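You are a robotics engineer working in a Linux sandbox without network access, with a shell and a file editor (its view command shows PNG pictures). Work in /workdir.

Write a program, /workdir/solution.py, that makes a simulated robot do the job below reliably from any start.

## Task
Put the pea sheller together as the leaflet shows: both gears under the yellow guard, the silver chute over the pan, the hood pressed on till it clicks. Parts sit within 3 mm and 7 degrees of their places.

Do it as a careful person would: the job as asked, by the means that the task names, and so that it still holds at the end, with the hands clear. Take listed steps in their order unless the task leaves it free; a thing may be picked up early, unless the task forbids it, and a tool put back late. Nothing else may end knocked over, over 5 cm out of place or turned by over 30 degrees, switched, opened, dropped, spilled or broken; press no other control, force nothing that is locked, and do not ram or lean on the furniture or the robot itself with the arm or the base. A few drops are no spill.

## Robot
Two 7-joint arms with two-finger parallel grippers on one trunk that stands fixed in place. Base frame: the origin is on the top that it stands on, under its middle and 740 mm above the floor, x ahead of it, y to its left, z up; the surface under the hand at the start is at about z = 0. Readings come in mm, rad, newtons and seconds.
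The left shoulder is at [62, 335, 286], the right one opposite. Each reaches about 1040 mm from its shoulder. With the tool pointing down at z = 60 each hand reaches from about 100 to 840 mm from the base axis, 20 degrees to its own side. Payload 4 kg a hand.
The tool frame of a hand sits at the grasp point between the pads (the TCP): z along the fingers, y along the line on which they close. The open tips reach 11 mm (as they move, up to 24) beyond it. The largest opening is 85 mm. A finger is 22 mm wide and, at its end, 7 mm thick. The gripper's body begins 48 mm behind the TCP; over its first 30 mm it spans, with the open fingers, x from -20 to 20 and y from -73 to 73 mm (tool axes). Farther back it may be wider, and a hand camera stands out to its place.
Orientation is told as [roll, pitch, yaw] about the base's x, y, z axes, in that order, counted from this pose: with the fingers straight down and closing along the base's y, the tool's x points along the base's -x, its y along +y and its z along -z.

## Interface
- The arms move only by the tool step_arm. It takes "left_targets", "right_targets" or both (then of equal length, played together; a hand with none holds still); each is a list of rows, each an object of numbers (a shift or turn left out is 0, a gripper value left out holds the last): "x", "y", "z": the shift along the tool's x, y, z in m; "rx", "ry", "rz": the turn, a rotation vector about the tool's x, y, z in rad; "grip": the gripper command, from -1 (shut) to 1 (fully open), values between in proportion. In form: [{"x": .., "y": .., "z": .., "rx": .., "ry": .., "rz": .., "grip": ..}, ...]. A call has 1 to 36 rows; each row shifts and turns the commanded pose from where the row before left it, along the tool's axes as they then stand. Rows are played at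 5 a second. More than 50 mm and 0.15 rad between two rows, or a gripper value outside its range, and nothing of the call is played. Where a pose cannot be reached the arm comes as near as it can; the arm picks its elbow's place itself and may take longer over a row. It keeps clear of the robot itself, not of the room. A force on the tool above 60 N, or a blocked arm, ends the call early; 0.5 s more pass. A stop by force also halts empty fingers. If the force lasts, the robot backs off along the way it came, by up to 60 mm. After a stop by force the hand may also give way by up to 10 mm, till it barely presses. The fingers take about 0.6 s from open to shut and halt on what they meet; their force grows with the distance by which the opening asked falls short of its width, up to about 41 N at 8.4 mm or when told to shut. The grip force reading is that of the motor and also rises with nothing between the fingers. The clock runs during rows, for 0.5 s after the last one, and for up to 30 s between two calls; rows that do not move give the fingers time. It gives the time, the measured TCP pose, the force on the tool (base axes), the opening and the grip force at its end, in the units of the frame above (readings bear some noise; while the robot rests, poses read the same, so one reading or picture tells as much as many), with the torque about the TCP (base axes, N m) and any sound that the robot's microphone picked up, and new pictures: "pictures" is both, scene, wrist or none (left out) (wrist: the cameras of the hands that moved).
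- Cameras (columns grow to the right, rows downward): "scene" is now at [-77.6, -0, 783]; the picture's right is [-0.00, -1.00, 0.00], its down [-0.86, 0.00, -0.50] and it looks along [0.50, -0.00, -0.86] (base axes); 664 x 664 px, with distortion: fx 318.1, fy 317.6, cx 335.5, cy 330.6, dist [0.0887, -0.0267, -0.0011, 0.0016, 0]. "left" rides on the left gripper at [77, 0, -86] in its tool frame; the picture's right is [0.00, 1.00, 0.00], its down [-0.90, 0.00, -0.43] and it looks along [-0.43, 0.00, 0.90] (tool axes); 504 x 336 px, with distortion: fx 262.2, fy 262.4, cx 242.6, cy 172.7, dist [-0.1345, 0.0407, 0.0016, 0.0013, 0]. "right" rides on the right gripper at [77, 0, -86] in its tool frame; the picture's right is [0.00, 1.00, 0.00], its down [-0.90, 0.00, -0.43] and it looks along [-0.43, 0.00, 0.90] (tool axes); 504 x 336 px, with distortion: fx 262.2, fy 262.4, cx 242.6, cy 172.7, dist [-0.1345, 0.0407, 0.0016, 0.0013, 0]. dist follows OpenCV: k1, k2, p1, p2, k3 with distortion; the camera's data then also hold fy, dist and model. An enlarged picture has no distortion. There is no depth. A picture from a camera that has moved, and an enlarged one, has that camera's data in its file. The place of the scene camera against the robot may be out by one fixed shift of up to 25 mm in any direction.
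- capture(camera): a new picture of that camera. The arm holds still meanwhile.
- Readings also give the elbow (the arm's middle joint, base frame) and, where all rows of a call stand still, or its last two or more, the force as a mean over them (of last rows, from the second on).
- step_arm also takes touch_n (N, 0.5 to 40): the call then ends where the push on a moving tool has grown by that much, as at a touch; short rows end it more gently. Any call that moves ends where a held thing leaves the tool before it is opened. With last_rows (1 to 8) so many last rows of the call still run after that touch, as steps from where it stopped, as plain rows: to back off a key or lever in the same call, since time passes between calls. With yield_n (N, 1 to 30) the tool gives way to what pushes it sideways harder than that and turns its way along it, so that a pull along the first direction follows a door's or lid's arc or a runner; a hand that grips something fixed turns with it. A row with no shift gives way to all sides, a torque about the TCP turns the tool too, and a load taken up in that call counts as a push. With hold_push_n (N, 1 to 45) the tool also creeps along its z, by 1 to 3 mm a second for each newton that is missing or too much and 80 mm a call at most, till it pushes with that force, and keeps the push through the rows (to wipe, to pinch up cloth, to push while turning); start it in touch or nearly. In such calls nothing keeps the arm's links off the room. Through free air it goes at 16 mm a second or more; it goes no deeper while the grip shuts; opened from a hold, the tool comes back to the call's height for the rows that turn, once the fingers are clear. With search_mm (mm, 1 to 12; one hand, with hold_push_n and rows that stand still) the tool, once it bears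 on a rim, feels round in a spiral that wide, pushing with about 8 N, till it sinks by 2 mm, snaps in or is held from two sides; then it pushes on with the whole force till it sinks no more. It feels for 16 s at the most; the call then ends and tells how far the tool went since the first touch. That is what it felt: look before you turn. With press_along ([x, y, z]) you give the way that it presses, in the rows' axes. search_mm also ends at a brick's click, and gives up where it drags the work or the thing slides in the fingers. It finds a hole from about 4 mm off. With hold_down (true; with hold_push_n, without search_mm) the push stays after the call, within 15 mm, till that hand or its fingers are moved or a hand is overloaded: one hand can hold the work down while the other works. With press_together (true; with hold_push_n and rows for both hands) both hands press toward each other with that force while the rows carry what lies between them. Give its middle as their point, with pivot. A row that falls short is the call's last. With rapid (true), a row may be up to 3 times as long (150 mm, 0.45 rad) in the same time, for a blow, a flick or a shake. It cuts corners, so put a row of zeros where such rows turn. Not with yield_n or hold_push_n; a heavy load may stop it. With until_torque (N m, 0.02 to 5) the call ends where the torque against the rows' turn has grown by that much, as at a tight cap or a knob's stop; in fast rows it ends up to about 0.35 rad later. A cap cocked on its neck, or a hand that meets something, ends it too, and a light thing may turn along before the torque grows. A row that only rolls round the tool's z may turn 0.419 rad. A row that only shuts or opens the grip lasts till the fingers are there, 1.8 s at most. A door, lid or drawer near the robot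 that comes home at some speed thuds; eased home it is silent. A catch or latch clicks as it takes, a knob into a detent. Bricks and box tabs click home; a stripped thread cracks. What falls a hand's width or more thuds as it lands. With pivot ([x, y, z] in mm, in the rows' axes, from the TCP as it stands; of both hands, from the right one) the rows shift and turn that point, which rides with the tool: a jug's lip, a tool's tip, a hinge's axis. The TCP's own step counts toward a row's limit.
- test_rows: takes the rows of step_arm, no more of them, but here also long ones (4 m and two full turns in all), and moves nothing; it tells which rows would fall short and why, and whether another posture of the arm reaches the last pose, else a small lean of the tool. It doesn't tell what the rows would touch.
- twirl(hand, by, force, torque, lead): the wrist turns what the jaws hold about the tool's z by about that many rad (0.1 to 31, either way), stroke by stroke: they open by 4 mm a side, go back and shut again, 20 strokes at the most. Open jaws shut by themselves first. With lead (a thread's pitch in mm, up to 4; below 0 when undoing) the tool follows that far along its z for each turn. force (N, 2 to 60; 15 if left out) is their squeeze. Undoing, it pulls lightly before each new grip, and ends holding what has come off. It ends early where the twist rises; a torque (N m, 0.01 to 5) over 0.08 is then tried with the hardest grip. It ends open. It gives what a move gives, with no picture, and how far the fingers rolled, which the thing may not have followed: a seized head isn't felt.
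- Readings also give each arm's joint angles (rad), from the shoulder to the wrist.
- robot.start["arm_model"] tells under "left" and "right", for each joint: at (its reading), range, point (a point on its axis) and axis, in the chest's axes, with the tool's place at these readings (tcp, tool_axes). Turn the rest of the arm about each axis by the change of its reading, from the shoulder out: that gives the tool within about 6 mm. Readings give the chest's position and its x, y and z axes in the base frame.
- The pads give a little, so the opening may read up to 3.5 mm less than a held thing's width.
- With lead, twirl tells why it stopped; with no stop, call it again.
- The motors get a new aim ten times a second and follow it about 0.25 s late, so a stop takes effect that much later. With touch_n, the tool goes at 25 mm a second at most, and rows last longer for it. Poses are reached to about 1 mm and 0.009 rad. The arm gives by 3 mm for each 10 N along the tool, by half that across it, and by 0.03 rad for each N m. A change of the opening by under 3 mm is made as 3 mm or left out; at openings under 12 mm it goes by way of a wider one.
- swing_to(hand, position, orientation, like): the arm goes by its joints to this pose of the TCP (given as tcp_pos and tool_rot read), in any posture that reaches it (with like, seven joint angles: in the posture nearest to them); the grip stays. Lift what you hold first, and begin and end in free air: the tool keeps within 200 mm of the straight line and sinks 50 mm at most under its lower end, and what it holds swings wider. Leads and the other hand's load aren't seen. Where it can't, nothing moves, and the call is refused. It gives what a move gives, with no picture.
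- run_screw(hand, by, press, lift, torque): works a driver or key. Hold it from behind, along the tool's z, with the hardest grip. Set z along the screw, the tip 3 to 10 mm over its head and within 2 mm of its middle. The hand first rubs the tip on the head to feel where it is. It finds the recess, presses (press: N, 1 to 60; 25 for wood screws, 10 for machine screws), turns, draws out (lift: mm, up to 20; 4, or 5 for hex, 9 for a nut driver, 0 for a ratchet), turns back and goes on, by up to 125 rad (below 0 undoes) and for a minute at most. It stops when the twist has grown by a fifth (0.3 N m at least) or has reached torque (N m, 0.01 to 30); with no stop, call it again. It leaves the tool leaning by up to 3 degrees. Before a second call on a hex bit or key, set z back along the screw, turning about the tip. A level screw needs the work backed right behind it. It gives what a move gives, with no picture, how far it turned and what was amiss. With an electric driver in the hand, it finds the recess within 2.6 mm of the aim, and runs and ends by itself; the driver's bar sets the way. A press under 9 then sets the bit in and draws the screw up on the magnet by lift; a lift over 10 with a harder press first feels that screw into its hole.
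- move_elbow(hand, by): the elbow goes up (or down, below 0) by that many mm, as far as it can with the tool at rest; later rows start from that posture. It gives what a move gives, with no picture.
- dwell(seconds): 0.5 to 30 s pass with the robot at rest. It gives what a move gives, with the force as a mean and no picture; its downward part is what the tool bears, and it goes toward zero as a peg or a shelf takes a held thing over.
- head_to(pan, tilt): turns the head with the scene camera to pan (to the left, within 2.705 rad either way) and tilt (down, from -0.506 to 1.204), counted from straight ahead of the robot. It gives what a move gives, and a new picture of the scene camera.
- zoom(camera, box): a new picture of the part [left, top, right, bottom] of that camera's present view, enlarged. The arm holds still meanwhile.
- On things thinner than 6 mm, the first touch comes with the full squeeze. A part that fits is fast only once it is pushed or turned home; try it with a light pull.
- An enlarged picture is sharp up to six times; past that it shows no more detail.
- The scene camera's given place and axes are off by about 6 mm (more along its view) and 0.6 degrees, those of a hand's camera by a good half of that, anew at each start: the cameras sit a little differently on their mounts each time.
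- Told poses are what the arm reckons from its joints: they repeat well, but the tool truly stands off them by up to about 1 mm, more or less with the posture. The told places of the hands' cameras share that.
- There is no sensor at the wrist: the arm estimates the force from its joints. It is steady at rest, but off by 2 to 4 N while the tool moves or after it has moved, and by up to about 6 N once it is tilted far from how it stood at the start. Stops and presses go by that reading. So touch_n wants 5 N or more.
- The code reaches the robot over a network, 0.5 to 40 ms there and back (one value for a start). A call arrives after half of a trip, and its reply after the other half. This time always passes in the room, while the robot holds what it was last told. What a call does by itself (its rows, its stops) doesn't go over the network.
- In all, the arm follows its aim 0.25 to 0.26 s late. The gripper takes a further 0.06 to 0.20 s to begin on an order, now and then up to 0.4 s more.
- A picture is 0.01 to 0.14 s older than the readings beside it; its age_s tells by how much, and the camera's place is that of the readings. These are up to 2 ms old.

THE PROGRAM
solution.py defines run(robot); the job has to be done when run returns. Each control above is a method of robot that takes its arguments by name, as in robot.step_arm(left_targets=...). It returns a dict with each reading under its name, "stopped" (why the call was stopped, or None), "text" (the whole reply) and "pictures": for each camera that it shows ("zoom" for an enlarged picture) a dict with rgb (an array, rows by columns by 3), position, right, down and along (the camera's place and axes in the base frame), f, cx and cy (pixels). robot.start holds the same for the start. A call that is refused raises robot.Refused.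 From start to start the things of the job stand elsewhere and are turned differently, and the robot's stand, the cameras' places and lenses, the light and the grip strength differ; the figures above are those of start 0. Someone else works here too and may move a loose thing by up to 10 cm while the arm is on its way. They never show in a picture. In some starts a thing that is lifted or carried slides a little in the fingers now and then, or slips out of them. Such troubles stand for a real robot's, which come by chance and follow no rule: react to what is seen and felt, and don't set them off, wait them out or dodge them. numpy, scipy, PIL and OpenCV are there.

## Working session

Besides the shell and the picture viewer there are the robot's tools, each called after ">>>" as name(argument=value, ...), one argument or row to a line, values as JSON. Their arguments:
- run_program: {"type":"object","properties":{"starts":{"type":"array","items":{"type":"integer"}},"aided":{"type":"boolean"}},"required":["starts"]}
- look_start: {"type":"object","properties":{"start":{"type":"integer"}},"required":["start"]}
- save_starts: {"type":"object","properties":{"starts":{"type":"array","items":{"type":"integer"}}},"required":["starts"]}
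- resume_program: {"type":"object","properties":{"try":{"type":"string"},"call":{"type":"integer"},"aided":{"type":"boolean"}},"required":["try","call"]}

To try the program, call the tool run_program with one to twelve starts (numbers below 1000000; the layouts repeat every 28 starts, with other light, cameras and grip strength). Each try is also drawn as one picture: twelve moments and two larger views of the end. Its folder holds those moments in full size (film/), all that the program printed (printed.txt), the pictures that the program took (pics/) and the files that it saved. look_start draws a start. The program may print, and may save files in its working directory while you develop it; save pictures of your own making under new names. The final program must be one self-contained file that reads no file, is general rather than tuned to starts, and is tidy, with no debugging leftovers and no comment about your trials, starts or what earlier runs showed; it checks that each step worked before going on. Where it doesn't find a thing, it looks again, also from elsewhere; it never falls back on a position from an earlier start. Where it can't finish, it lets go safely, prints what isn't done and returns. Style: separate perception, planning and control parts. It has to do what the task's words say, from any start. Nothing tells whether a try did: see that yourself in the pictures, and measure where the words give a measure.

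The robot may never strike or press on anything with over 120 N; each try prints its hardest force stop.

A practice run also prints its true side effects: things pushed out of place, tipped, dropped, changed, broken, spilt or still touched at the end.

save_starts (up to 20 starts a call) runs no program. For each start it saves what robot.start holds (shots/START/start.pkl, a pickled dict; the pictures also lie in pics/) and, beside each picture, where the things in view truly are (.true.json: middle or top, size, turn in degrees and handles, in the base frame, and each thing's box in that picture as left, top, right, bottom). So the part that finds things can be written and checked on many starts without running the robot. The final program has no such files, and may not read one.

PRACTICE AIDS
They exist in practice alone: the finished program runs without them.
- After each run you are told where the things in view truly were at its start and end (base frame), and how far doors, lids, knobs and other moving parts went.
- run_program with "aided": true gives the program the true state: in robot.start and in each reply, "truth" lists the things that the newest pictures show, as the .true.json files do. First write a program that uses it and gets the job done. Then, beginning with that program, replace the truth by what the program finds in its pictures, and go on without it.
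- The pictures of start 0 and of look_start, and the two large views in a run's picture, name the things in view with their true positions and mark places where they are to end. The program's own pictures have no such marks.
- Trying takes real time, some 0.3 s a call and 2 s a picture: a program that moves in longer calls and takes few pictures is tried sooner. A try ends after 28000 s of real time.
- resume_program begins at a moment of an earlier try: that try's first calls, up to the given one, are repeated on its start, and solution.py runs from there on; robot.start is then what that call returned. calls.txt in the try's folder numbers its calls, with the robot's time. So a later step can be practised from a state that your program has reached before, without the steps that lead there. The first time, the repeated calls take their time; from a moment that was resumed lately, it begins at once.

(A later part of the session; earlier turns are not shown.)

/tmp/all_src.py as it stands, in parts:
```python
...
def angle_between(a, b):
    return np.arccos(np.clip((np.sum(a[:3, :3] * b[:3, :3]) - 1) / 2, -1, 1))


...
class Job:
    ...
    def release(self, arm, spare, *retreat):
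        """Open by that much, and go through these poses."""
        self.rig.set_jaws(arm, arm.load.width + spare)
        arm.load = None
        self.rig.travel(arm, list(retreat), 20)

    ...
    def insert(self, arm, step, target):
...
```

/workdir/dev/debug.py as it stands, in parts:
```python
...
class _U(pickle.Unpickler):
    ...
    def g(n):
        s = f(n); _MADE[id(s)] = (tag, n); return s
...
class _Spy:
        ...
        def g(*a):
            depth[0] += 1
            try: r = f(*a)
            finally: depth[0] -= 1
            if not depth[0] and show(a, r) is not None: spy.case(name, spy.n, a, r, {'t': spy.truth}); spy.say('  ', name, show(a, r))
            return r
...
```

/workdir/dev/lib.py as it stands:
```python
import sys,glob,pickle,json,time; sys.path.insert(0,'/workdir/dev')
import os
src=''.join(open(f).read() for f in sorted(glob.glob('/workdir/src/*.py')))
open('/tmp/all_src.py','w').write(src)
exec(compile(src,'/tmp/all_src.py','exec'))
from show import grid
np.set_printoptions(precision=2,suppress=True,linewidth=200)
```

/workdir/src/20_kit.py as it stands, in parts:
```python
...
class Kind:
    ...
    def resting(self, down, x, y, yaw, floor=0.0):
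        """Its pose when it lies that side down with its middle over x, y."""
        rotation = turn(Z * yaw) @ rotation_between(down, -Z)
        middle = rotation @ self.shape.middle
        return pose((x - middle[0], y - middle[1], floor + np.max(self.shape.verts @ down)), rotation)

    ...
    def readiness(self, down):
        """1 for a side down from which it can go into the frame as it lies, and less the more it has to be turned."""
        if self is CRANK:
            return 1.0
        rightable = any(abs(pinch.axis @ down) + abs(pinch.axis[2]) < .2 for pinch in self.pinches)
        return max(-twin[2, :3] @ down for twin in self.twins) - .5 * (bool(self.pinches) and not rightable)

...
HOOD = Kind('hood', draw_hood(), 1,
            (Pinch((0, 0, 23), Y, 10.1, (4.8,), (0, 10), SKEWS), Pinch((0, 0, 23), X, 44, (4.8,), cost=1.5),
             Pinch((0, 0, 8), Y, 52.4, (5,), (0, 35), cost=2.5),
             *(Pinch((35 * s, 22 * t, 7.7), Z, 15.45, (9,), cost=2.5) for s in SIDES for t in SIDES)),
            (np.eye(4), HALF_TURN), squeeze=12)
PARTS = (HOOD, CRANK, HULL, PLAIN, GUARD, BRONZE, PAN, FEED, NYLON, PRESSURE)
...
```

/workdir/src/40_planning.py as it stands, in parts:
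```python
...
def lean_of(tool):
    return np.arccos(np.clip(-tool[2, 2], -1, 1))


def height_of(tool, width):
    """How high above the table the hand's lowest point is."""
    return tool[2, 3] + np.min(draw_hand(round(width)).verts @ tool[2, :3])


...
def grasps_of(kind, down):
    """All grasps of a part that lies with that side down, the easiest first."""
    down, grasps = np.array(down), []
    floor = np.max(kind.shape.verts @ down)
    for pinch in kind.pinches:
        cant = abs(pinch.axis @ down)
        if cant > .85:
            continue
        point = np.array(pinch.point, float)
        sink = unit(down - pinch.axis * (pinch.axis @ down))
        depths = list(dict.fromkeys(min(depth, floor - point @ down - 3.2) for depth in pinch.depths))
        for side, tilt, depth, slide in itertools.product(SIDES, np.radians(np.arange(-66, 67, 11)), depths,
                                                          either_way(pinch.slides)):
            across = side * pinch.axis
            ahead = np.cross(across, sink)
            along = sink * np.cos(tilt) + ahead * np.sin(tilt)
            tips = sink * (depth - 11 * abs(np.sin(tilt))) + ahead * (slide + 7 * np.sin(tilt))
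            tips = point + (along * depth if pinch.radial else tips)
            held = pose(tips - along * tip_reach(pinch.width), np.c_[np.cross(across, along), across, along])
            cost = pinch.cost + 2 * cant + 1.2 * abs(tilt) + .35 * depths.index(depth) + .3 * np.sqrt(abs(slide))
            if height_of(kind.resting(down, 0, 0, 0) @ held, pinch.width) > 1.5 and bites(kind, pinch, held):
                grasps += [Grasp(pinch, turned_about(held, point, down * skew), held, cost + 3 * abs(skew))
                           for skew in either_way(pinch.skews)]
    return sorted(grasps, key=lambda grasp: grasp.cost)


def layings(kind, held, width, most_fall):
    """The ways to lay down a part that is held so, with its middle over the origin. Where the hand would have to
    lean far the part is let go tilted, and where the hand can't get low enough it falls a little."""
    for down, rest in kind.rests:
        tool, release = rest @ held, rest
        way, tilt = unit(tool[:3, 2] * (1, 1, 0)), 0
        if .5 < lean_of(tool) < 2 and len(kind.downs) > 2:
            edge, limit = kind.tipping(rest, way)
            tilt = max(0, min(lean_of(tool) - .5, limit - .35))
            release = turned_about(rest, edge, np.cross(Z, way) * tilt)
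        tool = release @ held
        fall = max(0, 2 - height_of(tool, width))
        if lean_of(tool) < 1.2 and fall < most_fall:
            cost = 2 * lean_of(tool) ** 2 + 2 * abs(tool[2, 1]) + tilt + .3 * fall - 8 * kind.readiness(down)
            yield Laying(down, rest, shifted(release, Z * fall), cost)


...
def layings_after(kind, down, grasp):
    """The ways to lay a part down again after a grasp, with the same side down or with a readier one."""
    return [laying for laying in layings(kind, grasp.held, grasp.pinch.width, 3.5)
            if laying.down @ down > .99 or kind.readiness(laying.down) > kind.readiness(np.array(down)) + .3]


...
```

```bash
cd /workdir; cat dev/odd.sh dev/odd.py dev/mock.py dev/mockall.sh dev/stress.sh
```

```text
export OMP_NUM_THREADS=1 OPENBLAS_NUM_THREADS=1; cd /workdir/dev; rm -f /tmp/stress_*
(python odd.py "list($1)[0::2]" > /tmp/a.txt 2>&1 & python odd.py "list($1)[1::2]" > /tmp/b.txt 2>&1; wait); cat /tmp/a.txt /tmp/b.txt
"""each kind in each of its odd poses, at random places of the real layouts: can the mock job seat it?"""
from mock import *
from stress import make
for seed in eval(sys.argv[1]):
    rng=np.random.default_rng(seed); out=[]; lib.print=lambda *a:out.append(' '.join(map(str,a)))
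    n=seed%28; rob=Mock(n,real_state(n)[1]); j=Job(rob); install(j,rob,n,False); j.prepare(); b=j.bench; res=[]
    fixed=[Body(HEAD_POST,np.eye(4))]+[a.foot for a in j.arms]
    for i,step in enumerate(STEPS):
        t=b.known(step.kind)[0]; odd=[k for k,d in enumerate(t.kind.downs) if t.kind.readiness(d)<.99]
        twins=b.known(step.kind)[1:]
        if odd and STEPS[i-1].kind is not step.kind:
            k=odd[(seed//2+i)%len(odd)]
            for _ in range(200):
                c=t.centre[:2]+rng.normal(size=2)*50; at=t.kind.resting(t.kind.downs[k],*c,rng.random()*6.3); pts=apply(at,feelers(t.shape,600)); me=Body(t.shape,at)
                if b.within_table(c[None])[0]>-25 and all(o.clearance(pts)>3 and me.clearance(apply(o.pose,feelers(o.shape,300)))>3 for o in b.bodies(t)+fixed) and not b.on_board(me.centre): t.pose=at; b._outlines={}; break
            for x in twins: x.kind=Kind('x',x.shape,downs=(-Z,)); x.was=step.kind
            b.missing=lambda k:0; t1=time.process_time(); j.log.clear(); at=t.pose; state=lib._plain((0,b.frame,[x for x in b.loose if x not in twins],b.seated,np.array(b.ground)))
            try: j.persist(7,j.attempt,step); ok=True
            except Stuck as e: ok=False
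            for x in twins: x.kind=x.was
            if not ok or len(j.log)>4: res.append(f"\n   {'ok' if ok else 'FAIL'} {step.kind.name} d{k} {apply(at,t.shape.centre).round()} {' '.join(x[6:] for x in j.log)} {out[-1][9:60] if out else ''}")
            else: res.append(f'{step.kind.name[:3]}{k}:{len(j.log)}'+(f'({time.process_time()-t1:.0f}s)' if time.process_time()-t1>25 else ''))
            out.clear()
            if ok: continue
            f=open(f'/tmp/stress_{seed}_{i}.state','wb'); lib._P(f).dump(state); f.close()
            for a in j.arms: a.load=None; j.rig.settle(a)
            t=([x for x in b.known(step.kind) if x not in twins]+[None])[0]
        if t: b.take(t)
        b.seated.append(thing_at(step.kind,b.seat(step)))
    print(seed,*sorted(res,key=lambda s:s[0]=='\n'),flush=True)
from lib import *
import lib, traceback
from colours2 import KN,truth_pose
LAY=pickle.load(open('/workdir/dev/layouts.pkl','rb'))
class Mock:
    class Refused(Exception): pass
    def __init__(s,n,st=None):
        s.start=st or pickle.load(open(f'/workdir/shots/{n}/start.pkl','rb')); s.arms={h:Arm(h,s.start) for h in HANDS}; s.t=0; s.calls=0; s.tests=0; s.swings=0; s.job=None; s.minclear=99
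        for a in s.arms.values(): a.tool=a.chain.forward(a.joints)[0]
    def reply(s):
        r=dict(stopped=None,text='',t=s.t)
        for h,a in s.arms.items():
            r.update({h+'_tcp_pos':a.tool[:3,3],h+'_tool_rot':Rotation.from_matrix(a.tool[:3,:3]@TOOL_DOWN.T).as_euler('xyz'),h+'_joint angles':a.joints,h+'_gripper_width':a.width,h+'_force':[0,0,0],h+'_grip_force':0})
        return r
    def step_arm(s,left_targets=None,right_targets=None,**kw):
        s.calls+=1; n=0
        for h,rows in (('left',left_targets),('right',right_targets)):
            a=s.arms[h]; T=a.tool; assert rows is None or 0<len(rows)<=36; n=max(n,len(rows or []))
            for r in rows or []:
                d=np.array([r.get(k,0) for k in('x','y','z','rx','ry','rz')])*[1000,1000,1000,1,1,1]
                assert np.linalg.norm(d[:3])<=50 and np.linalg.norm(d[3:])<=.15,d
                if 'grip' in r: a.width=(r['grip']+1)*42.5; a.width=max(a.width,getattr(s,'block',0)); s.t+=.4
                if np.abs(d).max()>0:
                    T=T@nudge(d); q=a.chain.follow(a.joints,T)
                    if q is None: print('   MOCK: out of reach',h,a.joints,T[:3,3])
                    else: a.joints,a.tool=q,T
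        s.t+=.2*n+.5
        return s.reply()
    def swing_to(s,hand,position,orientation,like):
        a=s.arms[hand]; s.swings+=1; a.joints=np.array(like); a.tool=a.chain.forward(a.joints)[0]; s.t+=5; return s.reply()
    def test_rows(s,**kw): s.tests+=1; return dict(text='every row is in reach')
def real_state(n):
    """the latest real survey of a layout"""
    from cases import _load
    for f in sorted(glob.glob('/workdir/runs/*/state0.pkl'),reverse=True):
        if int(f.split('start')[1].split('/')[0])%28==n: return next(_load(f)),pickle.load(open(f.replace('state0','start'),'rb'))
    return None,None
def resurvey(n):
    """state of the latest real run of a layout, with the survey done anew by the present code"""
    f=f'/tmp/resurvey{n}.pkl'
    from cases import _load
    if os.path.exists(f): return next(_load(f))
def install(job,rob,n,verbose):
    L=LAY[n]; b=job.bench; sc=job.scout; S=resurvey(n) or real_state(n)[0]
    def find_frame():
        sc.overview(); b.frame=Body(FRAME.shape,S[1].pose if S else planar(*L['frame'])); b.ground+=list(apply(b.frame.pose,FRAME.shape.prisms[0].verts)[:,:2])
        lt=[t for t in L['things'] if t['name']=='leaflet']; l=L['leaflet']
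        if S: b.loose+=[t for t in S[2] if t.kind is LEAFLET]
        elif lt: b.loose.append(Thing(LEAFLET.shape,planar(*lt[0]['centre'][:2],np.radians(lt[0]['yaw'])),6,LEAFLET))
        else: b.loose.append(Thing(LEAFLET.shape,planar(*l[:2,3],yaw_of(l)) if l is not None and l[1,3]>150 and n!=24 else planar(*((570,-385,-1.57) if n==7 else (818,280,.1) if n==24 else (740,330,0))),6,LEAFLET))
        return True
    def survey():
        sc.overview()
        if len(b.loose)<3 and not b.seated:
            for t in (S[2] if S else []):
                if t.kind is not LEAFLET: b.add(t.kind,t.pose)
            for t in L['things']:
                if KN[t['name']] in PARTS and (not S or (b.missing(KN[t['name']]) and all(np.linalg.norm(x.centre-t['centre'])>15 for x in b.loose))): b.add(KN[t['name']],truth_pose(t))
            for r in L['rest'] if not S else []: b.add(REST,r)
    sc.find_frame=find_frame; sc.survey=survey; sc.search=lambda *a:None
    class V: pass
    def view(*a,**k): v=V(); v.hiders=b.bodies(); return v
    sc.cameras.overview=sc.cameras.close_up=view
    lib.locate_near=lambda v,k,at,r:Sighting(at,1,1); lib.calibrate=lambda v,f,s:(f,np.eye(4),1); lib.likelihood=lambda k,s:s.score; lib.locate_lying=lambda *a:Sighting(np.eye(4))
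    lib.locate_held=lambda v,k,t,g:Sighting(t@g,1,1); lib.refine=lambda v,s,g,*a:Sighting(g,1,1); lib.locate_seated=lambda v,k,at:Sighting(at,1,1)
    job.rig.press=lambda a,n:setattr(job.rig,'heard','snap')
    pick=job.pick
    def p2(tr):
        rob.block=tr.grasp.pinch.width; t=tr.thing.pose@tr.grasp.closing
        job.log.append(f"{tr.thing.kind.name[:5]}:{tr.arm.name[0]}{np.degrees(lean_of(t)):.0f}"+('' if not tr.laying else '*%.0f/%.0f'%(np.degrees(lean_of(tr.target@tr.grasp.held)),np.degrees(angle_between(tr.target,tr.laying.rest))))+(f"p{tr.thing.kind.pinches.index(tr.grasp.pinch)}" if tr.grasp.pinch is not tr.thing.kind.pinches[0] else '')+(f"s{angle_between(tr.grasp.held,tr.grasp.closing):.1f}" if angle_between(tr.grasp.held,tr.grasp.closing)>.05 else ''))
        if verbose: print(job.log[-1],tr.opening,t[:3,3],tr.arm.joints,'t',rob.t,'cpu',time.process_time())
        pick(tr); rob.block=0
    job.pick=p2; job.log=[]
if __name__=='__main__':
  for n in eval(sys.argv[1]):
    rob=Mock(n,real_state(n)[1]); t0=time.process_time(); out=[]; J=lib.Job
    def mk(r):
        j=J(r); install(j,r,n,len(sys.argv)>2); rob.job=j; return j
    lib.Job=mk; lib.print=lambda *a:(out.append(' '.join(map(str,a))) or (len(sys.argv)>2 and print(*a))) if 'put together' not in str(a[0]) else None
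    try: lib.run(rob)
    except Exception: out.append(traceback.format_exc()[-900:])
    lib.Job=J
    print(n,f'sim {rob.t:.0f} cpu {time.process_time()-t0:.0f} calls {rob.calls} tests {rob.tests} sw {rob.swings}',' '.join(rob.job.log),'|',*dict.fromkeys(out),flush=True)
export OMP_NUM_THREADS=1 OPENBLAS_NUM_THREADS=1; cd /workdir/dev
(python mock.py "${1:-range(0,28,2)}" > /tmp/a.txt 2>&1 & python mock.py "${2:-range(1,28,2)}" > /tmp/b.txt 2>&1; wait); cat /tmp/a.txt /tmp/b.txt | sort -n -s -k1,1
export OMP_NUM_THREADS=1 OPENBLAS_NUM_THREADS=1; cd /workdir/dev; rm -f /tmp/stress_*
(python stress.py "list($1)[0::2]" ${2:-0} > /tmp/a.txt 2>&1 & python stress.py "list($1)[1::2]" ${2:-0} > /tmp/b.txt 2>&1; wait); cat /tmp/a.txt /tmp/b.txt | sort -n -s -k1,1 | awk '!/\| \|$/{print} {c+=$5;e+=$7} END{print NR,"runs cpu",c/NR,"extra",e/NR}'
```

```bash
cd /workdir; python - <<'E'
import sys; sys.path.insert(0,'dev'); from ed import *
sub('40_planning.py',"""            cost = pinch.cost + 2 * cant + 1.2 * abs(tilt) + .35 * depths.index(depth) + .3 * np.sqrt(abs(slide))
""","""            cost = pinch.cost + 2 * cant + awkwardness(tilt) + .35 * depths.index(depth) + .3 * np.sqrt(abs(slide))
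""","""            cost = 2 * lean_of(tool) ** 2 + 2 * abs(tool[2, 1]) + tilt + .3 * fall - 8 * kind.readiness(down)
""","""            cost = awkwardness(lean_of(tool)) + 2 * abs(tool[2, 1]) + tilt + .3 * fall - 8 * kind.readiness(down)
""","""def height_of(tool, width):""","""def awkwardness(lean):
    \"\"\"A cost for a hand that leans; from an eighth of a turn on, the arm can do so in few places.\"\"\"
    return 1.2 * abs(lean) + 12 * max(0, abs(lean) - .75) ** 2


def height_of(tool, width):""")
E
cd dev; python - <<'E'
from lib import *
for k in PARTS:
    for i,d in enumerate(k.downs):
        if k.readiness(d)>.99: continue
        mv=sorted(((g.cost+l.cost,g,l) for g in grasps_of(k,tuple(d)) for l in layings_after(k,tuple(d),g) if l.down@d<.99),key=lambda m:m[0])
        at=k.resting(d,0,0,0)
        print(k.name,i,d.round(2),f'r{k.readiness(d):.2f}',len(mv),[f"p{k.pinches.index(g.pinch)} {np.degrees(lean_of(at@g.held)):.0f}>{np.degrees(lean_of(l.release@g.held)):.0f} tip{np.degrees(angle_between(l.rest,l.release)):.0f} r{k.readiness(l.down):.1f}" for c,g,l in mv[:5:2]])
E
cd ..; time timeout 570 sh dev/odd.sh "range(0,8)"; cat /tmp/a.txt /tmp/b.txt | tail -5
```

```text
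hood 1 [0.   0.55 0.83] r-0.83 89 ['p1 55>45 tip47 r1.0', 'p1 44>56 tip47 r1.0', 'p1 33>67 tip47 r1.0']
hood 2 [0. 1. 0.] r0.00 104 ['p1 11>32 tip47 r1.0', 'p1 0>43 tip47 r1.0', 'p1 22>29 tip39 r1.0']
hood 3 [-0. -0.  1.] r-1.00 46 ['p0 66>55 tip59 r1.0', 'p0 66>55 tip59 r1.0', 'p0 66>55 tip59 r1.0']
hull chute 1 [0.   0.35 0.94] r-0.94 134 ['p0 55>51 tip54 r1.0', 'p0 55>51 tip54 r1.0', 'p0 55>51 tip54 r1.0']
hull chute 2 [ 0.  1. -0.] r0.00 95 ['p0 0>36 tip54 r1.0', 'p0 11>29 tip50 r1.0', 'p0 22>29 tip39 r1.0']
hull chute 3 [-0.93  0.38 -0.  ] r-0.50 26 ['p2 22>34 tip56 r1.0', 'p2 25>29 tip50 r1.0', 'p2 31>29 tip39 r1.0']
hull chute 4 [ 0. -1. -0.] r0.00 90 ['p0 11>33 tip46 r1.0', 'p0 0>44 tip46 r1.0', 'p0 22>29 tip39 r1.0']
hull chute 5 [ 0.93  0.38 -0.  ] r-0.50 26 ['p1 22>34 tip56 r1.0', 'p1 25>29 tip50 r1.0', 'p1 31>29 tip39 r1.0']
gear guard 1 [-0. -1. -0.] r0.00 24 ['p1 44>39 tip7 r1.0', 'p1 33>50 tip7 r1.0', 'p1 55>29 tip6 r1.0']
gear guard 2 [ 1. -0. -0.] r0.00 23 ['p0 44>46 tip0 r1.0', 'p0 55>35 tip0 r1.0', 'p0 33>57 tip0 r1.0']
gear guard 3 [-1. -0.  0.] r0.00 23 ['p0 44>46 tip0 r1.0', 'p0 55>35 tip0 r1.0', 'p0 33>57 tip0 r1.0']
gear guard 4 [-0.  1.  0.] r0.00 24 ['p1 44>39 tip7 r1.0', 'p1 33>50 tip7 r1.0', 'p1 55>29 tip6 r1.0']
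gear guard 5 [0. 0. 1.] r-1.00 357 ['p0 0>34 tip56 r0.0', 'p0 11>29 tip50 r0.0', 'p0 11>33 tip46 r0.0']
bronze bearing 1 [0. 1. 0.] r0.00 171 ['p0 11>34 tip45 r1.0', 'p0 0>45 tip45 r1.0', 'p0 22>29 tip39 r1.0']
bronze bearing 2 [-1.  0.  0.] r0.00 84 ['p1 33>29 tip28 r1.0', 'p1 22>33 tip35 r1.0', 'p1 22>33 tip35 r1.0']
bronze bearing 3 [-0. -0.  1.] r-1.00 304 ['p0 44>39 tip7 r0.0', 'p0 44>39 tip7 r0.0', 'p0 33>50 tip7 r0.0']
pea pan 1 [-1.  0.  0.] r0.00 110 ['p2 11>33 tip46 r1.0', 'p3 11>33 tip46 r1.0', 'p2 0>44 tip46 r1.0']
pea pan 2 [-0. -1. -0.] r0.00 243 ['p0 0>36 tip54 r1.0', 'p0 11>29 tip50 r1.0', 'p0 22>29 tip39 r1.0']
pea pan 3 [0. 0. 1.] r-1.00 482 ['p0 66>60 tip54 r1.0', 'p0 66>60 tip54 r1.0', 'p0 66>60 tip54 r1.0']
feed chute 1 [-0.85 -0.47 -0.23] r-0.27 64 ['p1 28>32 tip43 r1.0', 'p2 28>32 tip43 r1.0', 'p1 30>29 tip35 r1.0']
feed chute 2 [ 0.85 -0.47 -0.23] r-0.27 64 ['p1 28>32 tip43 r1.0', 'p2 28>32 tip43 r1.0', 'p1 30>29 tip35 r1.0']
feed chute 3 [0.   0.17 0.99] r-0.99 112 ['p0 55>52 tip21 r0.5', 'p0 55>52 tip21 r0.5', 'p0 44>63 tip21 r0.5']
feed chute 4 [-0.   -0.89 -0.46] r0.46 99 ['p0 0>36 tip27 r1.0', 'p0 11>29 tip23 r1.0', 'p0 22>29 tip12 r1.0']
feed chute 5 [0.   0.93 0.37] r-0.37 58 ['p0 44>35 tip33 r1.0', 'p0 33>46 tip33 r1.0', 'p0 44>35 tip33 r1.0']
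nylon bearing 1 [-0.  1. -0.] r0.00 308 ['p0 22>41 tip27 r1.0', 'p0 22>41 tip27 r1.0', 'p0 33>30 tip27 r1.0']
nylon bearing 2 [ 1. -0.  0.] r0.00 76 ['p1 33>42 tip15 r1.0', 'p1 33>42 tip15 r1.0', 'p1 44>31 tip15 r1.0']
pressure block 1 [-0.  1. -0.] r0.00 163 ['p0 22>34 tip34 r1.0', 'p0 11>45 tip34 r1.0', 'p0 33>29 tip28 r1.0']
pressure block 2 [-0.  0.  1.] r-1.00 740 ['p0 33>43 tip14 r0.0', 'p0 33>43 tip14 r0.0', 'p0 44>32 tip14 r0.0']
pressure block 3 [ 1. -0.  0.] r0.00 76 ['p1 33>34 tip23 r1.0', 'p1 44>29 tip17 r1.0', 'p1 22>45 tip23 r1.0']
0 pea1:2 bro2:2 nyl1:2(59s) pre2:3 hul5:2 fee1:2 gea2:2 
   FAIL hood d1 [988.  40.  14.]  there is no way to take the hood.
2 pea2:2 bro3:3 nyl2:2 pre3:2 hul1:3 fee2:2 gea3:3 hoo2:2
4 pea3:3(47s) bro1:2 nyl1:2 pre1:2 hul2:2 fee3:3 gea4:3 hoo3:3
6 pea1:2 bro2:2 nyl2:3 pre2:3(88s) hul3:2 fee4:2 gea5:3 
   FAIL hood d1 [ 711. -305.   14.]  there is no way to take the hood.
1 pea1:2 bro2:2 nyl1:2(30s) pre2:3(287s) hul5:2 gea2:2 
   FAIL feed chute d1 [  22. -188.   37.]  there is no way to take the feed chute. 
   FAIL hood d1 [ 711. -116.   14.]  there is no way to take the hood.
3 pea2:2 bro3:3 nyl2:2(39s) pre3:2 hul1:3 fee2:2 gea3:2 hoo2:2
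5 pea3:2 bro1:2 nyl1:2 pre1:2 hul2:2 fee3:2 gea4:2 
   ok hood d3 [890. -62.  16.] 33*29/4p2 0*0/0p2 0*0/0p2 66*55/59p2 0 
7 pea1:2 bro2:2 nyl2:2 pre2:3 hul3:2 fee4:2 gea5:3 hoo1:2
   FAIL hood d1 [ 711. -116.   14.]  there is no way to take the hood.
3 pea2:2 bro3:3 nyl2:2(39s) pre3:2 hul1:3 fee2:2 gea3:2 hoo2:2
5 pea3:2 bro1:2 nyl1:2 pre1:2 hul2:2 fee3:2 gea4:2 
   ok hood d3 [890. -62.  16.] 33*29/4p2 0*0/0p2 0*0/0p2 66*55/59p2 0 
7 pea1:2 bro2:2 nyl2:2 pre2:3 hul3:2 fee4:2 gea5:3 hoo1:2
real	7m26.376s
user	13m42.333s
sys	0m0.528s
```

```bash
cd /workdir/dev; ls /tmp/stress_*; cat t9.py | head -40; cat replay.py
```

```text
/tmp/stress_0_12.state
/tmp/stress_1_10.state
/tmp/stress_1_12.state
/tmp/stress_6_12.state
from replay import *
from stress import make
from mock import *
ims=[]
for f in sorted(glob.glob('/tmp/stress_*.state')):
    seed,i=map(int,f[12:-6].split('_'))
    if len(sys.argv)>1 and seed not in eval(sys.argv[1]): continue
    n=seed%28; rob=Mock(n,real_state(n)[1]); job=Job(rob); b=job.bench; _,fr,b.loose,b.seated,g=next(lib._load(f)); b.frame=Body(fr.shape,fr.pose); b.ground=list(g)
    for a in job.arms: job.rig.settle(a)
    P=job.planner; step=STEPS[i]; t=b.known(step.kind)[0]; pk=list(P.picks([t]))
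    print(seed,t.kind.name,t.centre,dict(collections.Counter((p[1].name[0],t.kind.pinches.index(p[3].pinch)) for p in pk)))
    explain(job,lambda:P.indirect(pk)); im=topview(job,[t]); c=t.centre; u,v=int(400-c[1]*.62),int(740-c[0]*.62)
    ims.append(cv2.resize(np.pad(im,((200,200),(200,200),(0,0)),constant_values=255)[v:v+400,u:u+400][50:350,50:350],(390,390),interpolation=cv2.INTER_CUBIC))
grid(ims,min(4,len(ims)),1,gamma=1)
from cases import *
from t2 import calls
_load=lib._load
from mock import Mock
from why import topview
import collections
def replay(run,call=None,index=None):
    st=pickle.load(open(f'/workdir/runs/{run}/start.pkl','rb')); rob=Mock(0,st); job=lib.Job(rob); states=[]
    for f in glob.glob(f'/workdir/runs/{run}/state*.pkl'): states.append((int(f.split('state')[-1][:-4]),next(_load(f))))
    states.sort(key=lambda s:s[0]); S=[s for i,s in states if (i<=index if index is not None else s[0]<=call)]
    if S:
        n,frame,job.bench.loose,job.bench.seated,ground,job.scout.cameras.errors=S[-1]; [a.correct(b) for a,b in zip(job.arms,job.scout.cameras.errors.pop('bias',np.zeros((2,3))))]; job.bench.frame,job.bench.ground=Body(frame.shape,frame.pose),list(ground); call=call or n
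    else:
        c=cases(run,['calibrate'])[-1]; job.bench.frame=Body(FRAME.shape,c[3][0]); job.bench.ground+=list(apply(c[3][0],FRAME.shape.prisms[0].verts)[:,:2]); l=cases(run,['discover_leaflet'])[0][3]; job.bench.loose=[Thing(LEAFLET.shape,l,8,LEAFLET)]
    for k,name,kw,r in calls(run):
        if k<=call and 'left_tcp_pos' in r:
            for a in job.arms+list(rob.arms.values()): a.read(r); a.aim=a.tool
    return job
def explain(job,f):
    """why traces fail"""
    P=job.planner; C=collections.Counter(); o=P.trace
    def trace(arm,joints,way,obstacles,width=None,load=None,margin=0.):
        r=o(arm,joints,way,obstacles,width,load,margin)
        if r is None:
            why='?'
            for i,tool in enumerate([t for a,b in zip(way,way[1:]) for t in between(a,b,30,.15)]):
                q=arm.chain.follow(joints,tool)
                if q is None: why='reach q=%s'%joints.round(1); break
                if arm.chain.slack(q)<.03<arm.chain.slack(joints): why='limit j%d'%(np.abs(q[:,None]-arm.chain.limits).min(1).argmin()+1); break
                if not P.limbs_clear(arm,q,obstacles): why='limbs '+('room' if not P.limbs_clear(arm,q,[]) else [getattr(getattr(b,'kind',None),'name','body') for b in obstacles if not P.limbs_clear(arm,q,[b])][0]); break
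                if width is not None and P.hand_clearance(tool,width,obstacles+[arm.foot],load,150)<margin: why='hand '+([getattr(getattr(b,'kind',None),'name','body') for b in obstacles+[arm.foot] if P.hand_clearance(tool,width,[b],load,150)<margin]+['floor'])[0]; break
                joints=q
            C[arm.name[0],f'm{margin:.0f}',why if len(C)<12 else why.split(' q=')[0]]+=1
        else: C[arm.name[0],f'm{margin:.0f}','ok']+=1
        return r
    P.trace=trace
    for nm in('can_seat','opening_for','can_hold','carry','spots'):
        def mk(nm):
            oo=getattr(P,nm)
            def g(*a,**k):
                r=oo(*a,**k)
                if nm=='spots': r=list(itertools.islice(r,12))
                C[a[0].name[0],nm,bool(r)]+=1; return r
            setattr(P,nm,g)
        mk(nm)
    t0=time.process_time(); r=f(); print('  ->',bool(r),'%.1fs'%(time.process_time()-t0),'; '.join(f'{" ".join(map(str,k))}:{v}' for k,v in sorted(C.items(),key=str)))
    for nm in('trace','can_seat','opening_for','can_hold','carry','spots'): delattr(P,nm)
    return r
```

```bash
cd /workdir/dev; timeout 500 python t9.py; python - <<'E'
from lib import *
k=HOOD; d=k.downs[1]; at=k.resting(d,0,0,0)
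import collections
C=collections.Counter()
for g in grasps_of(k,tuple(d)):
    t=at@g.held; C[k.pinches.index(g.pinch),round(np.degrees(lean_of(t))),tuple(np.round(t[:2,2],1)),tuple(round(k.readiness(l.down),1) for l in layings_after(k,tuple(d),g))]+=1
for x in sorted(C.items()): print(x)
E
```

```text
0 hood [987.75  40.18  14.42] {('l', 1): 1}
  -> False 0.0s l can_hold False:1; l opening_for False:1
1 feed chute [  22.32 -188.17   36.86] {('l', 1): 17, ('l', 2): 18, ('r', 1): 7, ('r', 2): 10}
  -> False 0.1s l can_hold False:35; l opening_for False:35; r can_hold False:17; r opening_for False:17
1 hood [ 710.52 -115.59   14.42] {('r', 1): 16, ('l', 1): 8, ('r', 5): 10, ('r', 3): 8}
  -> False 0.3s l can_hold False:1; l can_hold True:7; l opening_for False:8; r can_hold False:18; r can_hold True:16; r opening_for False:34
6 hood [ 710.97 -305.3    14.42] {('r', 1): 18, ('l', 1): 2, ('r', 5): 8, ('r', 3): 6}
  -> False 0.1s l can_hold False:1; l can_hold True:1; l opening_for False:2; r can_hold False:17; r can_hold True:15; r opening_for False:32
((1, 0, (np.float64(0.0), np.float64(0.0)), (np.float64(-0.8),)), 1)
((1, 0, (np.float64(0.0), np.float64(0.0)), (np.float64(-0.8), np.float64(0.0))), 1)
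((1, 11, (np.float64(0.0), np.float64(-0.2)), (np.float64(-0.8), np.float64(0.0))), 2)
((1, 11, (np.float64(0.0), np.float64(0.2)), (np.float64(-0.8),)), 1)
((1, 11, (np.float64(0.0), np.float64(0.2)), (np.float64(-0.8), np.float64(0.0))), 1)
((1, 22, (np.float64(0.0), np.float64(-0.4)), (np.float64(-0.8), np.float64(0.0))), 2)
((1, 22, (np.float64(0.0), np.float64(0.4)), (np.float64(-0.8), np.float64(-0.8))), 2)
((1, 33, (np.float64(0.0), np.float64(-0.5)), (np.float64(-0.8), np.float64(0.0))), 1)
((1, 33, (np.float64(0.0), np.float64(-0.5)), (np.float64(1.0), np.float64(-0.8), np.float64(0.0))), 1)
((1, 33, (np.float64(0.0), np.float64(0.5)), (np.float64(-0.8), np.float64(-0.8))), 2)
((1, 44, (np.float64(0.0), np.float64(-0.7)), (np.float64(1.0), np.float64(-0.8), np.float64(0.0))), 2)
((1, 44, (np.float64(0.0), np.float64(0.7)), (np.float64(-0.8), np.float64(-0.8))), 2)
((1, 55, (np.float64(0.0), np.float64(-0.8)), (np.float64(1.0), np.float64(-0.8), np.float64(0.0))), 1)
((1, 55, (np.float64(0.0), np.float64(0.8)), (np.float64(-0.8), np.float64(-0.8))), 1)
((1, 66, (np.float64(0.0), np.float64(-0.9)), (np.float64(1.0), np.float64(-0.8), np.float64(0.0))), 1)
((1, 66, (np.float64(0.0), np.float64(0.9)), (np.float64(-0.8), np.float64(-0.8))), 1)
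((3, 57, (np.float64(-0.2), np.float64(-0.8)), (np.float64(1.0), np.float64(-0.8), np.float64(0.0))), 2)
((3, 57, (np.float64(0.0), np.float64(-0.8)), (np.float64(1.0), np.float64(-0.8), np.float64(0.0))), 2)
((3, 57, (np.float64(0.2), np.float64(-0.8)), (np.float64(1.0), np.float64(-0.8), np.float64(0.0))), 2)
((3, 59, (np.float64(-0.4), np.float64(-0.8)), (np.float64(1.0), np.float64(-0.8), np.float64(0.0))), 2)
((3, 59, (np.float64(0.4), np.float64(-0.8)), (np.float64(1.0), np.float64(-0.8), np.float64(0.0))), 2)
((3, 62, (np.float64(-0.5), np.float64(-0.7)), (np.float64(1.0), np.float64(-0.8), np.float64(0.0))), 2)
((3, 62, (np.float64(0.5), np.float64(-0.7)), (np.float64(1.0), np.float64(-0.8), np.float64(0.0))), 2)
((3, 67, (np.float64(-0.7), np.float64(-0.6)), (np.float64(1.0), np.float64(-0.8), np.float64(0.0))), 2)
((3, 67, (np.float64(0.7), np.float64(-0.6)), (np.float64(1.0), np.float64(-0.8), np.float64(0.0))), 2)
((5, 57, (np.float64(-0.2), np.float64(-0.8)), (np.float64(1.0), np.float64(-0.8), np.float64(0.0))), 2)
((5, 57, (np.float64(0.0), np.float64(-0.8)), (np.float64(1.0), np.float64(-0.8), np.float64(0.0))), 2)
((5, 57, (np.float64(0.2), np.float64(-0.8)), (np.float64(1.0), np.float64(-0.8), np.float64(0.0))), 2)
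((5, 59, (np.float64(-0.4), np.float64(-0.8)), (np.float64(1.0), np.float64(-0.8), np.float64(0.0))), 2)
((5, 59, (np.float64(0.4), np.float64(-0.8)), (np.float64(1.0), np.float64(-0.8), np.float64(0.0))), 2)
((5, 62, (np.float64(-0.5), np.float64(-0.7)), (np.float64(1.0), np.float64(-0.8), np.float64(0.0))), 2)
((5, 62, (np.float64(0.5), np.float64(-0.7)), (np.float64(1.0), np.float64(-0.8), np.float64(0.0))), 2)
((5, 67, (np.float64(-0.7), np.float64(-0.6)), (np.float64(1.0), np.float64(-0.8), np.float64(0.0))), 2)
((5, 67, (np.float64(0.7), np.float64(-0.6)), (np.float64(1.0), np.float64(-0.8), np.float64(0.0))), 2)
```

```bash
cd /workdir; time timeout 575 sh dev/mockall.sh | cut -c1-260
```

```text
0 sim 407 cpu 18 calls 180 tests 63 sw 3 pea p:r0 bronz:r0 bronz:l0 crank:r12 nylon:l0 nylon:l0 plain:r29*33/0 plain:l0 press:l0 press:r11 hull :r0 feed :l0 gear :l0 hood:l33p2 |
1 sim 375 cpu 15 calls 167 tests 58 sw 1 pea p:l0 bronz:r0 bronz:r0 crank:r5 nylon:r0 nylon:r0 plain:r11 press:l0 press:l0 hull :r0 feed :l0 gear :r0 hood:r33p1 |
2 sim 391 cpu 6 calls 167 tests 59 sw 3 pea p:l0 bronz:r0 bronz:r0 crank:r12 nylon:r0 nylon:l0 plain:r0 press:l0 press:l0 hull :l0 feed :r0 gear :r0 hood:l33 |
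3 sim 412 cpu 12 calls 189 tests 66 sw 2 pea p:r0 bronz:r0 bronz:l0 crank:r22*22/0 crank:r12 nylon:l0 nylon:l0 plain:l22*22/0 plain:l0 press:l0 press:r0 hull :r0 feed :l0 gear :r0 hood:l33p2 |
4 sim 397 cpu 11 calls 186 tests 64 sw 3 pea p:r0 bronz:r0 bronz:r0*0/0p1 bronz:r0 crank:r22*22/0 crank:r5 nylon:r0 nylon:l0 plain:r0 press:l0 press:r0 hull :l0 feed :l0 gear :l0 hood:l33 |
5 sim 401 cpu 25 calls 189 tests 67 sw 2 pea p:r0 bronz:r0 bronz:l0 crank:r22*22/0 crank:r5 nylon:l0 nylon:l0 plain:l11 press:r0 press:l0 hull :r0 feed :r0 gear :l0 hood:r44*29/15 hood:r0 |
6 sim 406 cpu 15 calls 182 tests 62 sw 0 pea p:r0 bronz:r0 bronz:l11 crank:r12 nylon:l0 nylon:l0 plain:r0*0/0p1 plain:r0 press:r0 press:r0 hull :r0 feed :l0 gear :l0 hood:r0 |
7 sim 352 cpu 7 calls 164 tests 57 sw 1 pea p:r0 bronz:r0 bronz:r0 crank:l12 nylon:r0 nylon:r0 plain:r3 press:l0 press:l0 hull :l0 feed :r0 gear :r0 hood:r0 |
8 sim 439 cpu 13 calls 182 tests 63 sw 4 pea p:r11 bronz:r0 bronz:l0 crank:r22*22/0 crank:r5 nylon:l0 nylon:l0 plain:l11 press:r0 press:r0 hull :r0 feed :l0 gear :r11 hood:l33s0.4 |
9 sim 379 cpu 10 calls 180 tests 64 sw 0 pea p:r33 bronz:l0 bronz:r0 crank:r12 nylon:l0 nylon:l0 plain:l11 press:r0 press:r0 hull :l0 feed :l0 gear :r0 hood:l44*29/15s0.2 hood:r0 |
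10 sim 410 cpu 18 calls 189 tests 65 sw 1 pea p:r0 bronz:l0 bronz:r0 crank:r5 nylon:r0 nylon:l0*0/0p1 nylon:l0 plain:l0 press:l0 press:l0 hull :r0 feed :r0 gear :l0 hood:r55*29/26p1 hood:r0 |
11 sim 371 cpu 9 calls 169 tests 61 sw 2 pea p:l0 bronz:r0 bronz:l0 crank:r12 nylon:l0 nylon:l0 plain:l0 press:r0 press:l0 hull :r0 feed :r0 gear :l0 hood:l33s0.2 |
12 sim 449 cpu 42 calls 202 tests 69 sw 2 pea p:r0 bronz:r0 bronz:l0 crank:r22*22/0 crank:r5 nylon:r0 nylon:l0 plain:r55*55/0p1 plain:r0 press:l0 press:l0 hull :r0 feed :l0 gear :l11*11/0 gear :l0 hood:l0 |
13 sim 363 cpu 7 calls 167 tests 60 sw 2 pea p:r0 bronz:l0 bronz:r0 crank:r12 nylon:l0 nylon:r0 plain:l11 press:l0 press:l0 hull :l0 feed :l0 gear :r0 hood:l33 |
14 sim 382 cpu 16 calls 176 tests 61 sw 1 pea p:r0 bronz:r0 bronz:l0 crank:r22*22/0 crank:r5 nylon:r0 nylon:l0 plain:l11 press:l0 press:l0 hull :l0 feed :r0 gear :l0 hood:l33p1 |
15 sim 422 cpu 12 calls 196 tests 68 sw 2 pea p:r0 bronz:r0 bronz:r0 crank:r22*22/0 crank:r5 nylon:l0 nylon:r0 plain:l22*22/0 plain:l0 press:r0 press:l0 hull :r0 feed :r0 gear :r0 hood:r44*29/15 hood:r0 |
16 sim 434 cpu 15 calls 199 tests 67 sw 2 pea p:r0 bronz:r0 bronz:r11 crank:r22*22/0 crank:r5 nylon:r0 nylon:r0*0/0p1 nylon:r0 plain:l44*44/0 plain:r0 press:r0 press:l0 hull :l0 feed :l0 gear :r0 hood:l0 |
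17 sim 386 cpu 6 calls 175 tests 60 sw 3 pea p:l33p2 bronz:l0 bronz:r0 crank:r33*33/0 crank:r5 nylon:r0 nylon:l0 plain:r0 press:r0 press:r0 hull :r0 feed :l0 gear :l0 hood:l0 |
18 sim 388 cpu 10 calls 178 tests 65 sw 2 pea p:r0 bronz:l0 bronz:l0 crank:r12 nylon:l0 nylon:l11 plain:r44*44/0 plain:r0 press:l0 press:r0 hull :r0 feed :l0 gear :r0 hood:l22s0.2 |
19 sim 434 cpu 13 calls 200 tests 69 sw 2 pea p:r0 bronz:r0 bronz:l0 crank:r22*22/0 crank:r5 nylon:r0 nylon:l0 plain:r33*33/0 plain:r0 press:r0 press:l22*22/0p1 press:r0 hull :r0 feed :r0 gear :l0 hood:l0 |
20 sim 397 cpu 32 calls 180 tests 63 sw 3 pea p:l0 bronz:l0 bronz:r0 crank:l33*33/0s0.2 crank:r5 nylon:r0 nylon:l0 plain:l0 press:r0 press:r11 hull :r0 feed :r0 gear :l0 hood:r0 |
21 sim 413 cpu 33 calls 179 tests 64 sw 2 pea p:l22 bronz:r0 bronz:r0 crank:r12 nylon:r0 nylon:r0 plain:l0 press:l0 press:l11 hull :r0 feed :l0 gear :r0 hood:l55*29/26s0.4 hood:l0 |
22 sim 384 cpu 6 calls 170 tests 60 sw 2 pea p:r0 bronz:l0 bronz:r0 crank:r12 nylon:l0 nylon:r0 plain:r0 press:l0 press:l0 hull :l0 feed :l0 gear :r11 hood:l33s0.2 |
23 sim 402 cpu 15 calls 178 tests 61 sw 1 pea p:r0 bronz:r0 bronz:l0 crank:r22*22/0 crank:r5 nylon:l0 nylon:l0 plain:l0 press:r0 press:l0 hull :l0 feed :l0 gear :l11 hood:l33 |
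24 sim 405 cpu 7 calls 188 tests 66 sw 2 pea p:r33p2 bronz:r0 bronz:l0 crank:r22*22/0 crank:r5 nylon:l0 nylon:l0 plain:l44*44/0s0.4 plain:r0 press:l0 press:l0 hull :r0 feed :l0 gear :l0 hood:l0 |
25 sim 375 cpu 7 calls 167 tests 60 sw 3 pea p:r0 bronz:l0 bronz:l0 crank:r11 nylon:r0 nylon:r0 plain:r0 press:r0 press:l0 hull :r0 feed :l0 gear :r0 hood:l33 |
26 sim 418 cpu 9 calls 189 tests 65 sw 0 pea p:r0 bronz:r0 bronz:r0 crank:r22*22/0 crank:r5 nylon:l0 nylon:l0 plain:r44*44/0 plain:l0 press:r0 press:l0 hull :l0 feed :r0 gear :r0 hood:r0 |
27 sim 379 cpu 9 calls 178 tests 62 sw 0 pea p:l0 bronz:r0 bronz:l0 crank:r22*22/0 crank:r12 nylon:r0 nylon:r0 plain:r0 press:r0 press:l0 hull :r0 feed :r0 gear :l11 hood:l22 |
real	3m40.784s
user	6m40.601s
sys	0m0.287s
```

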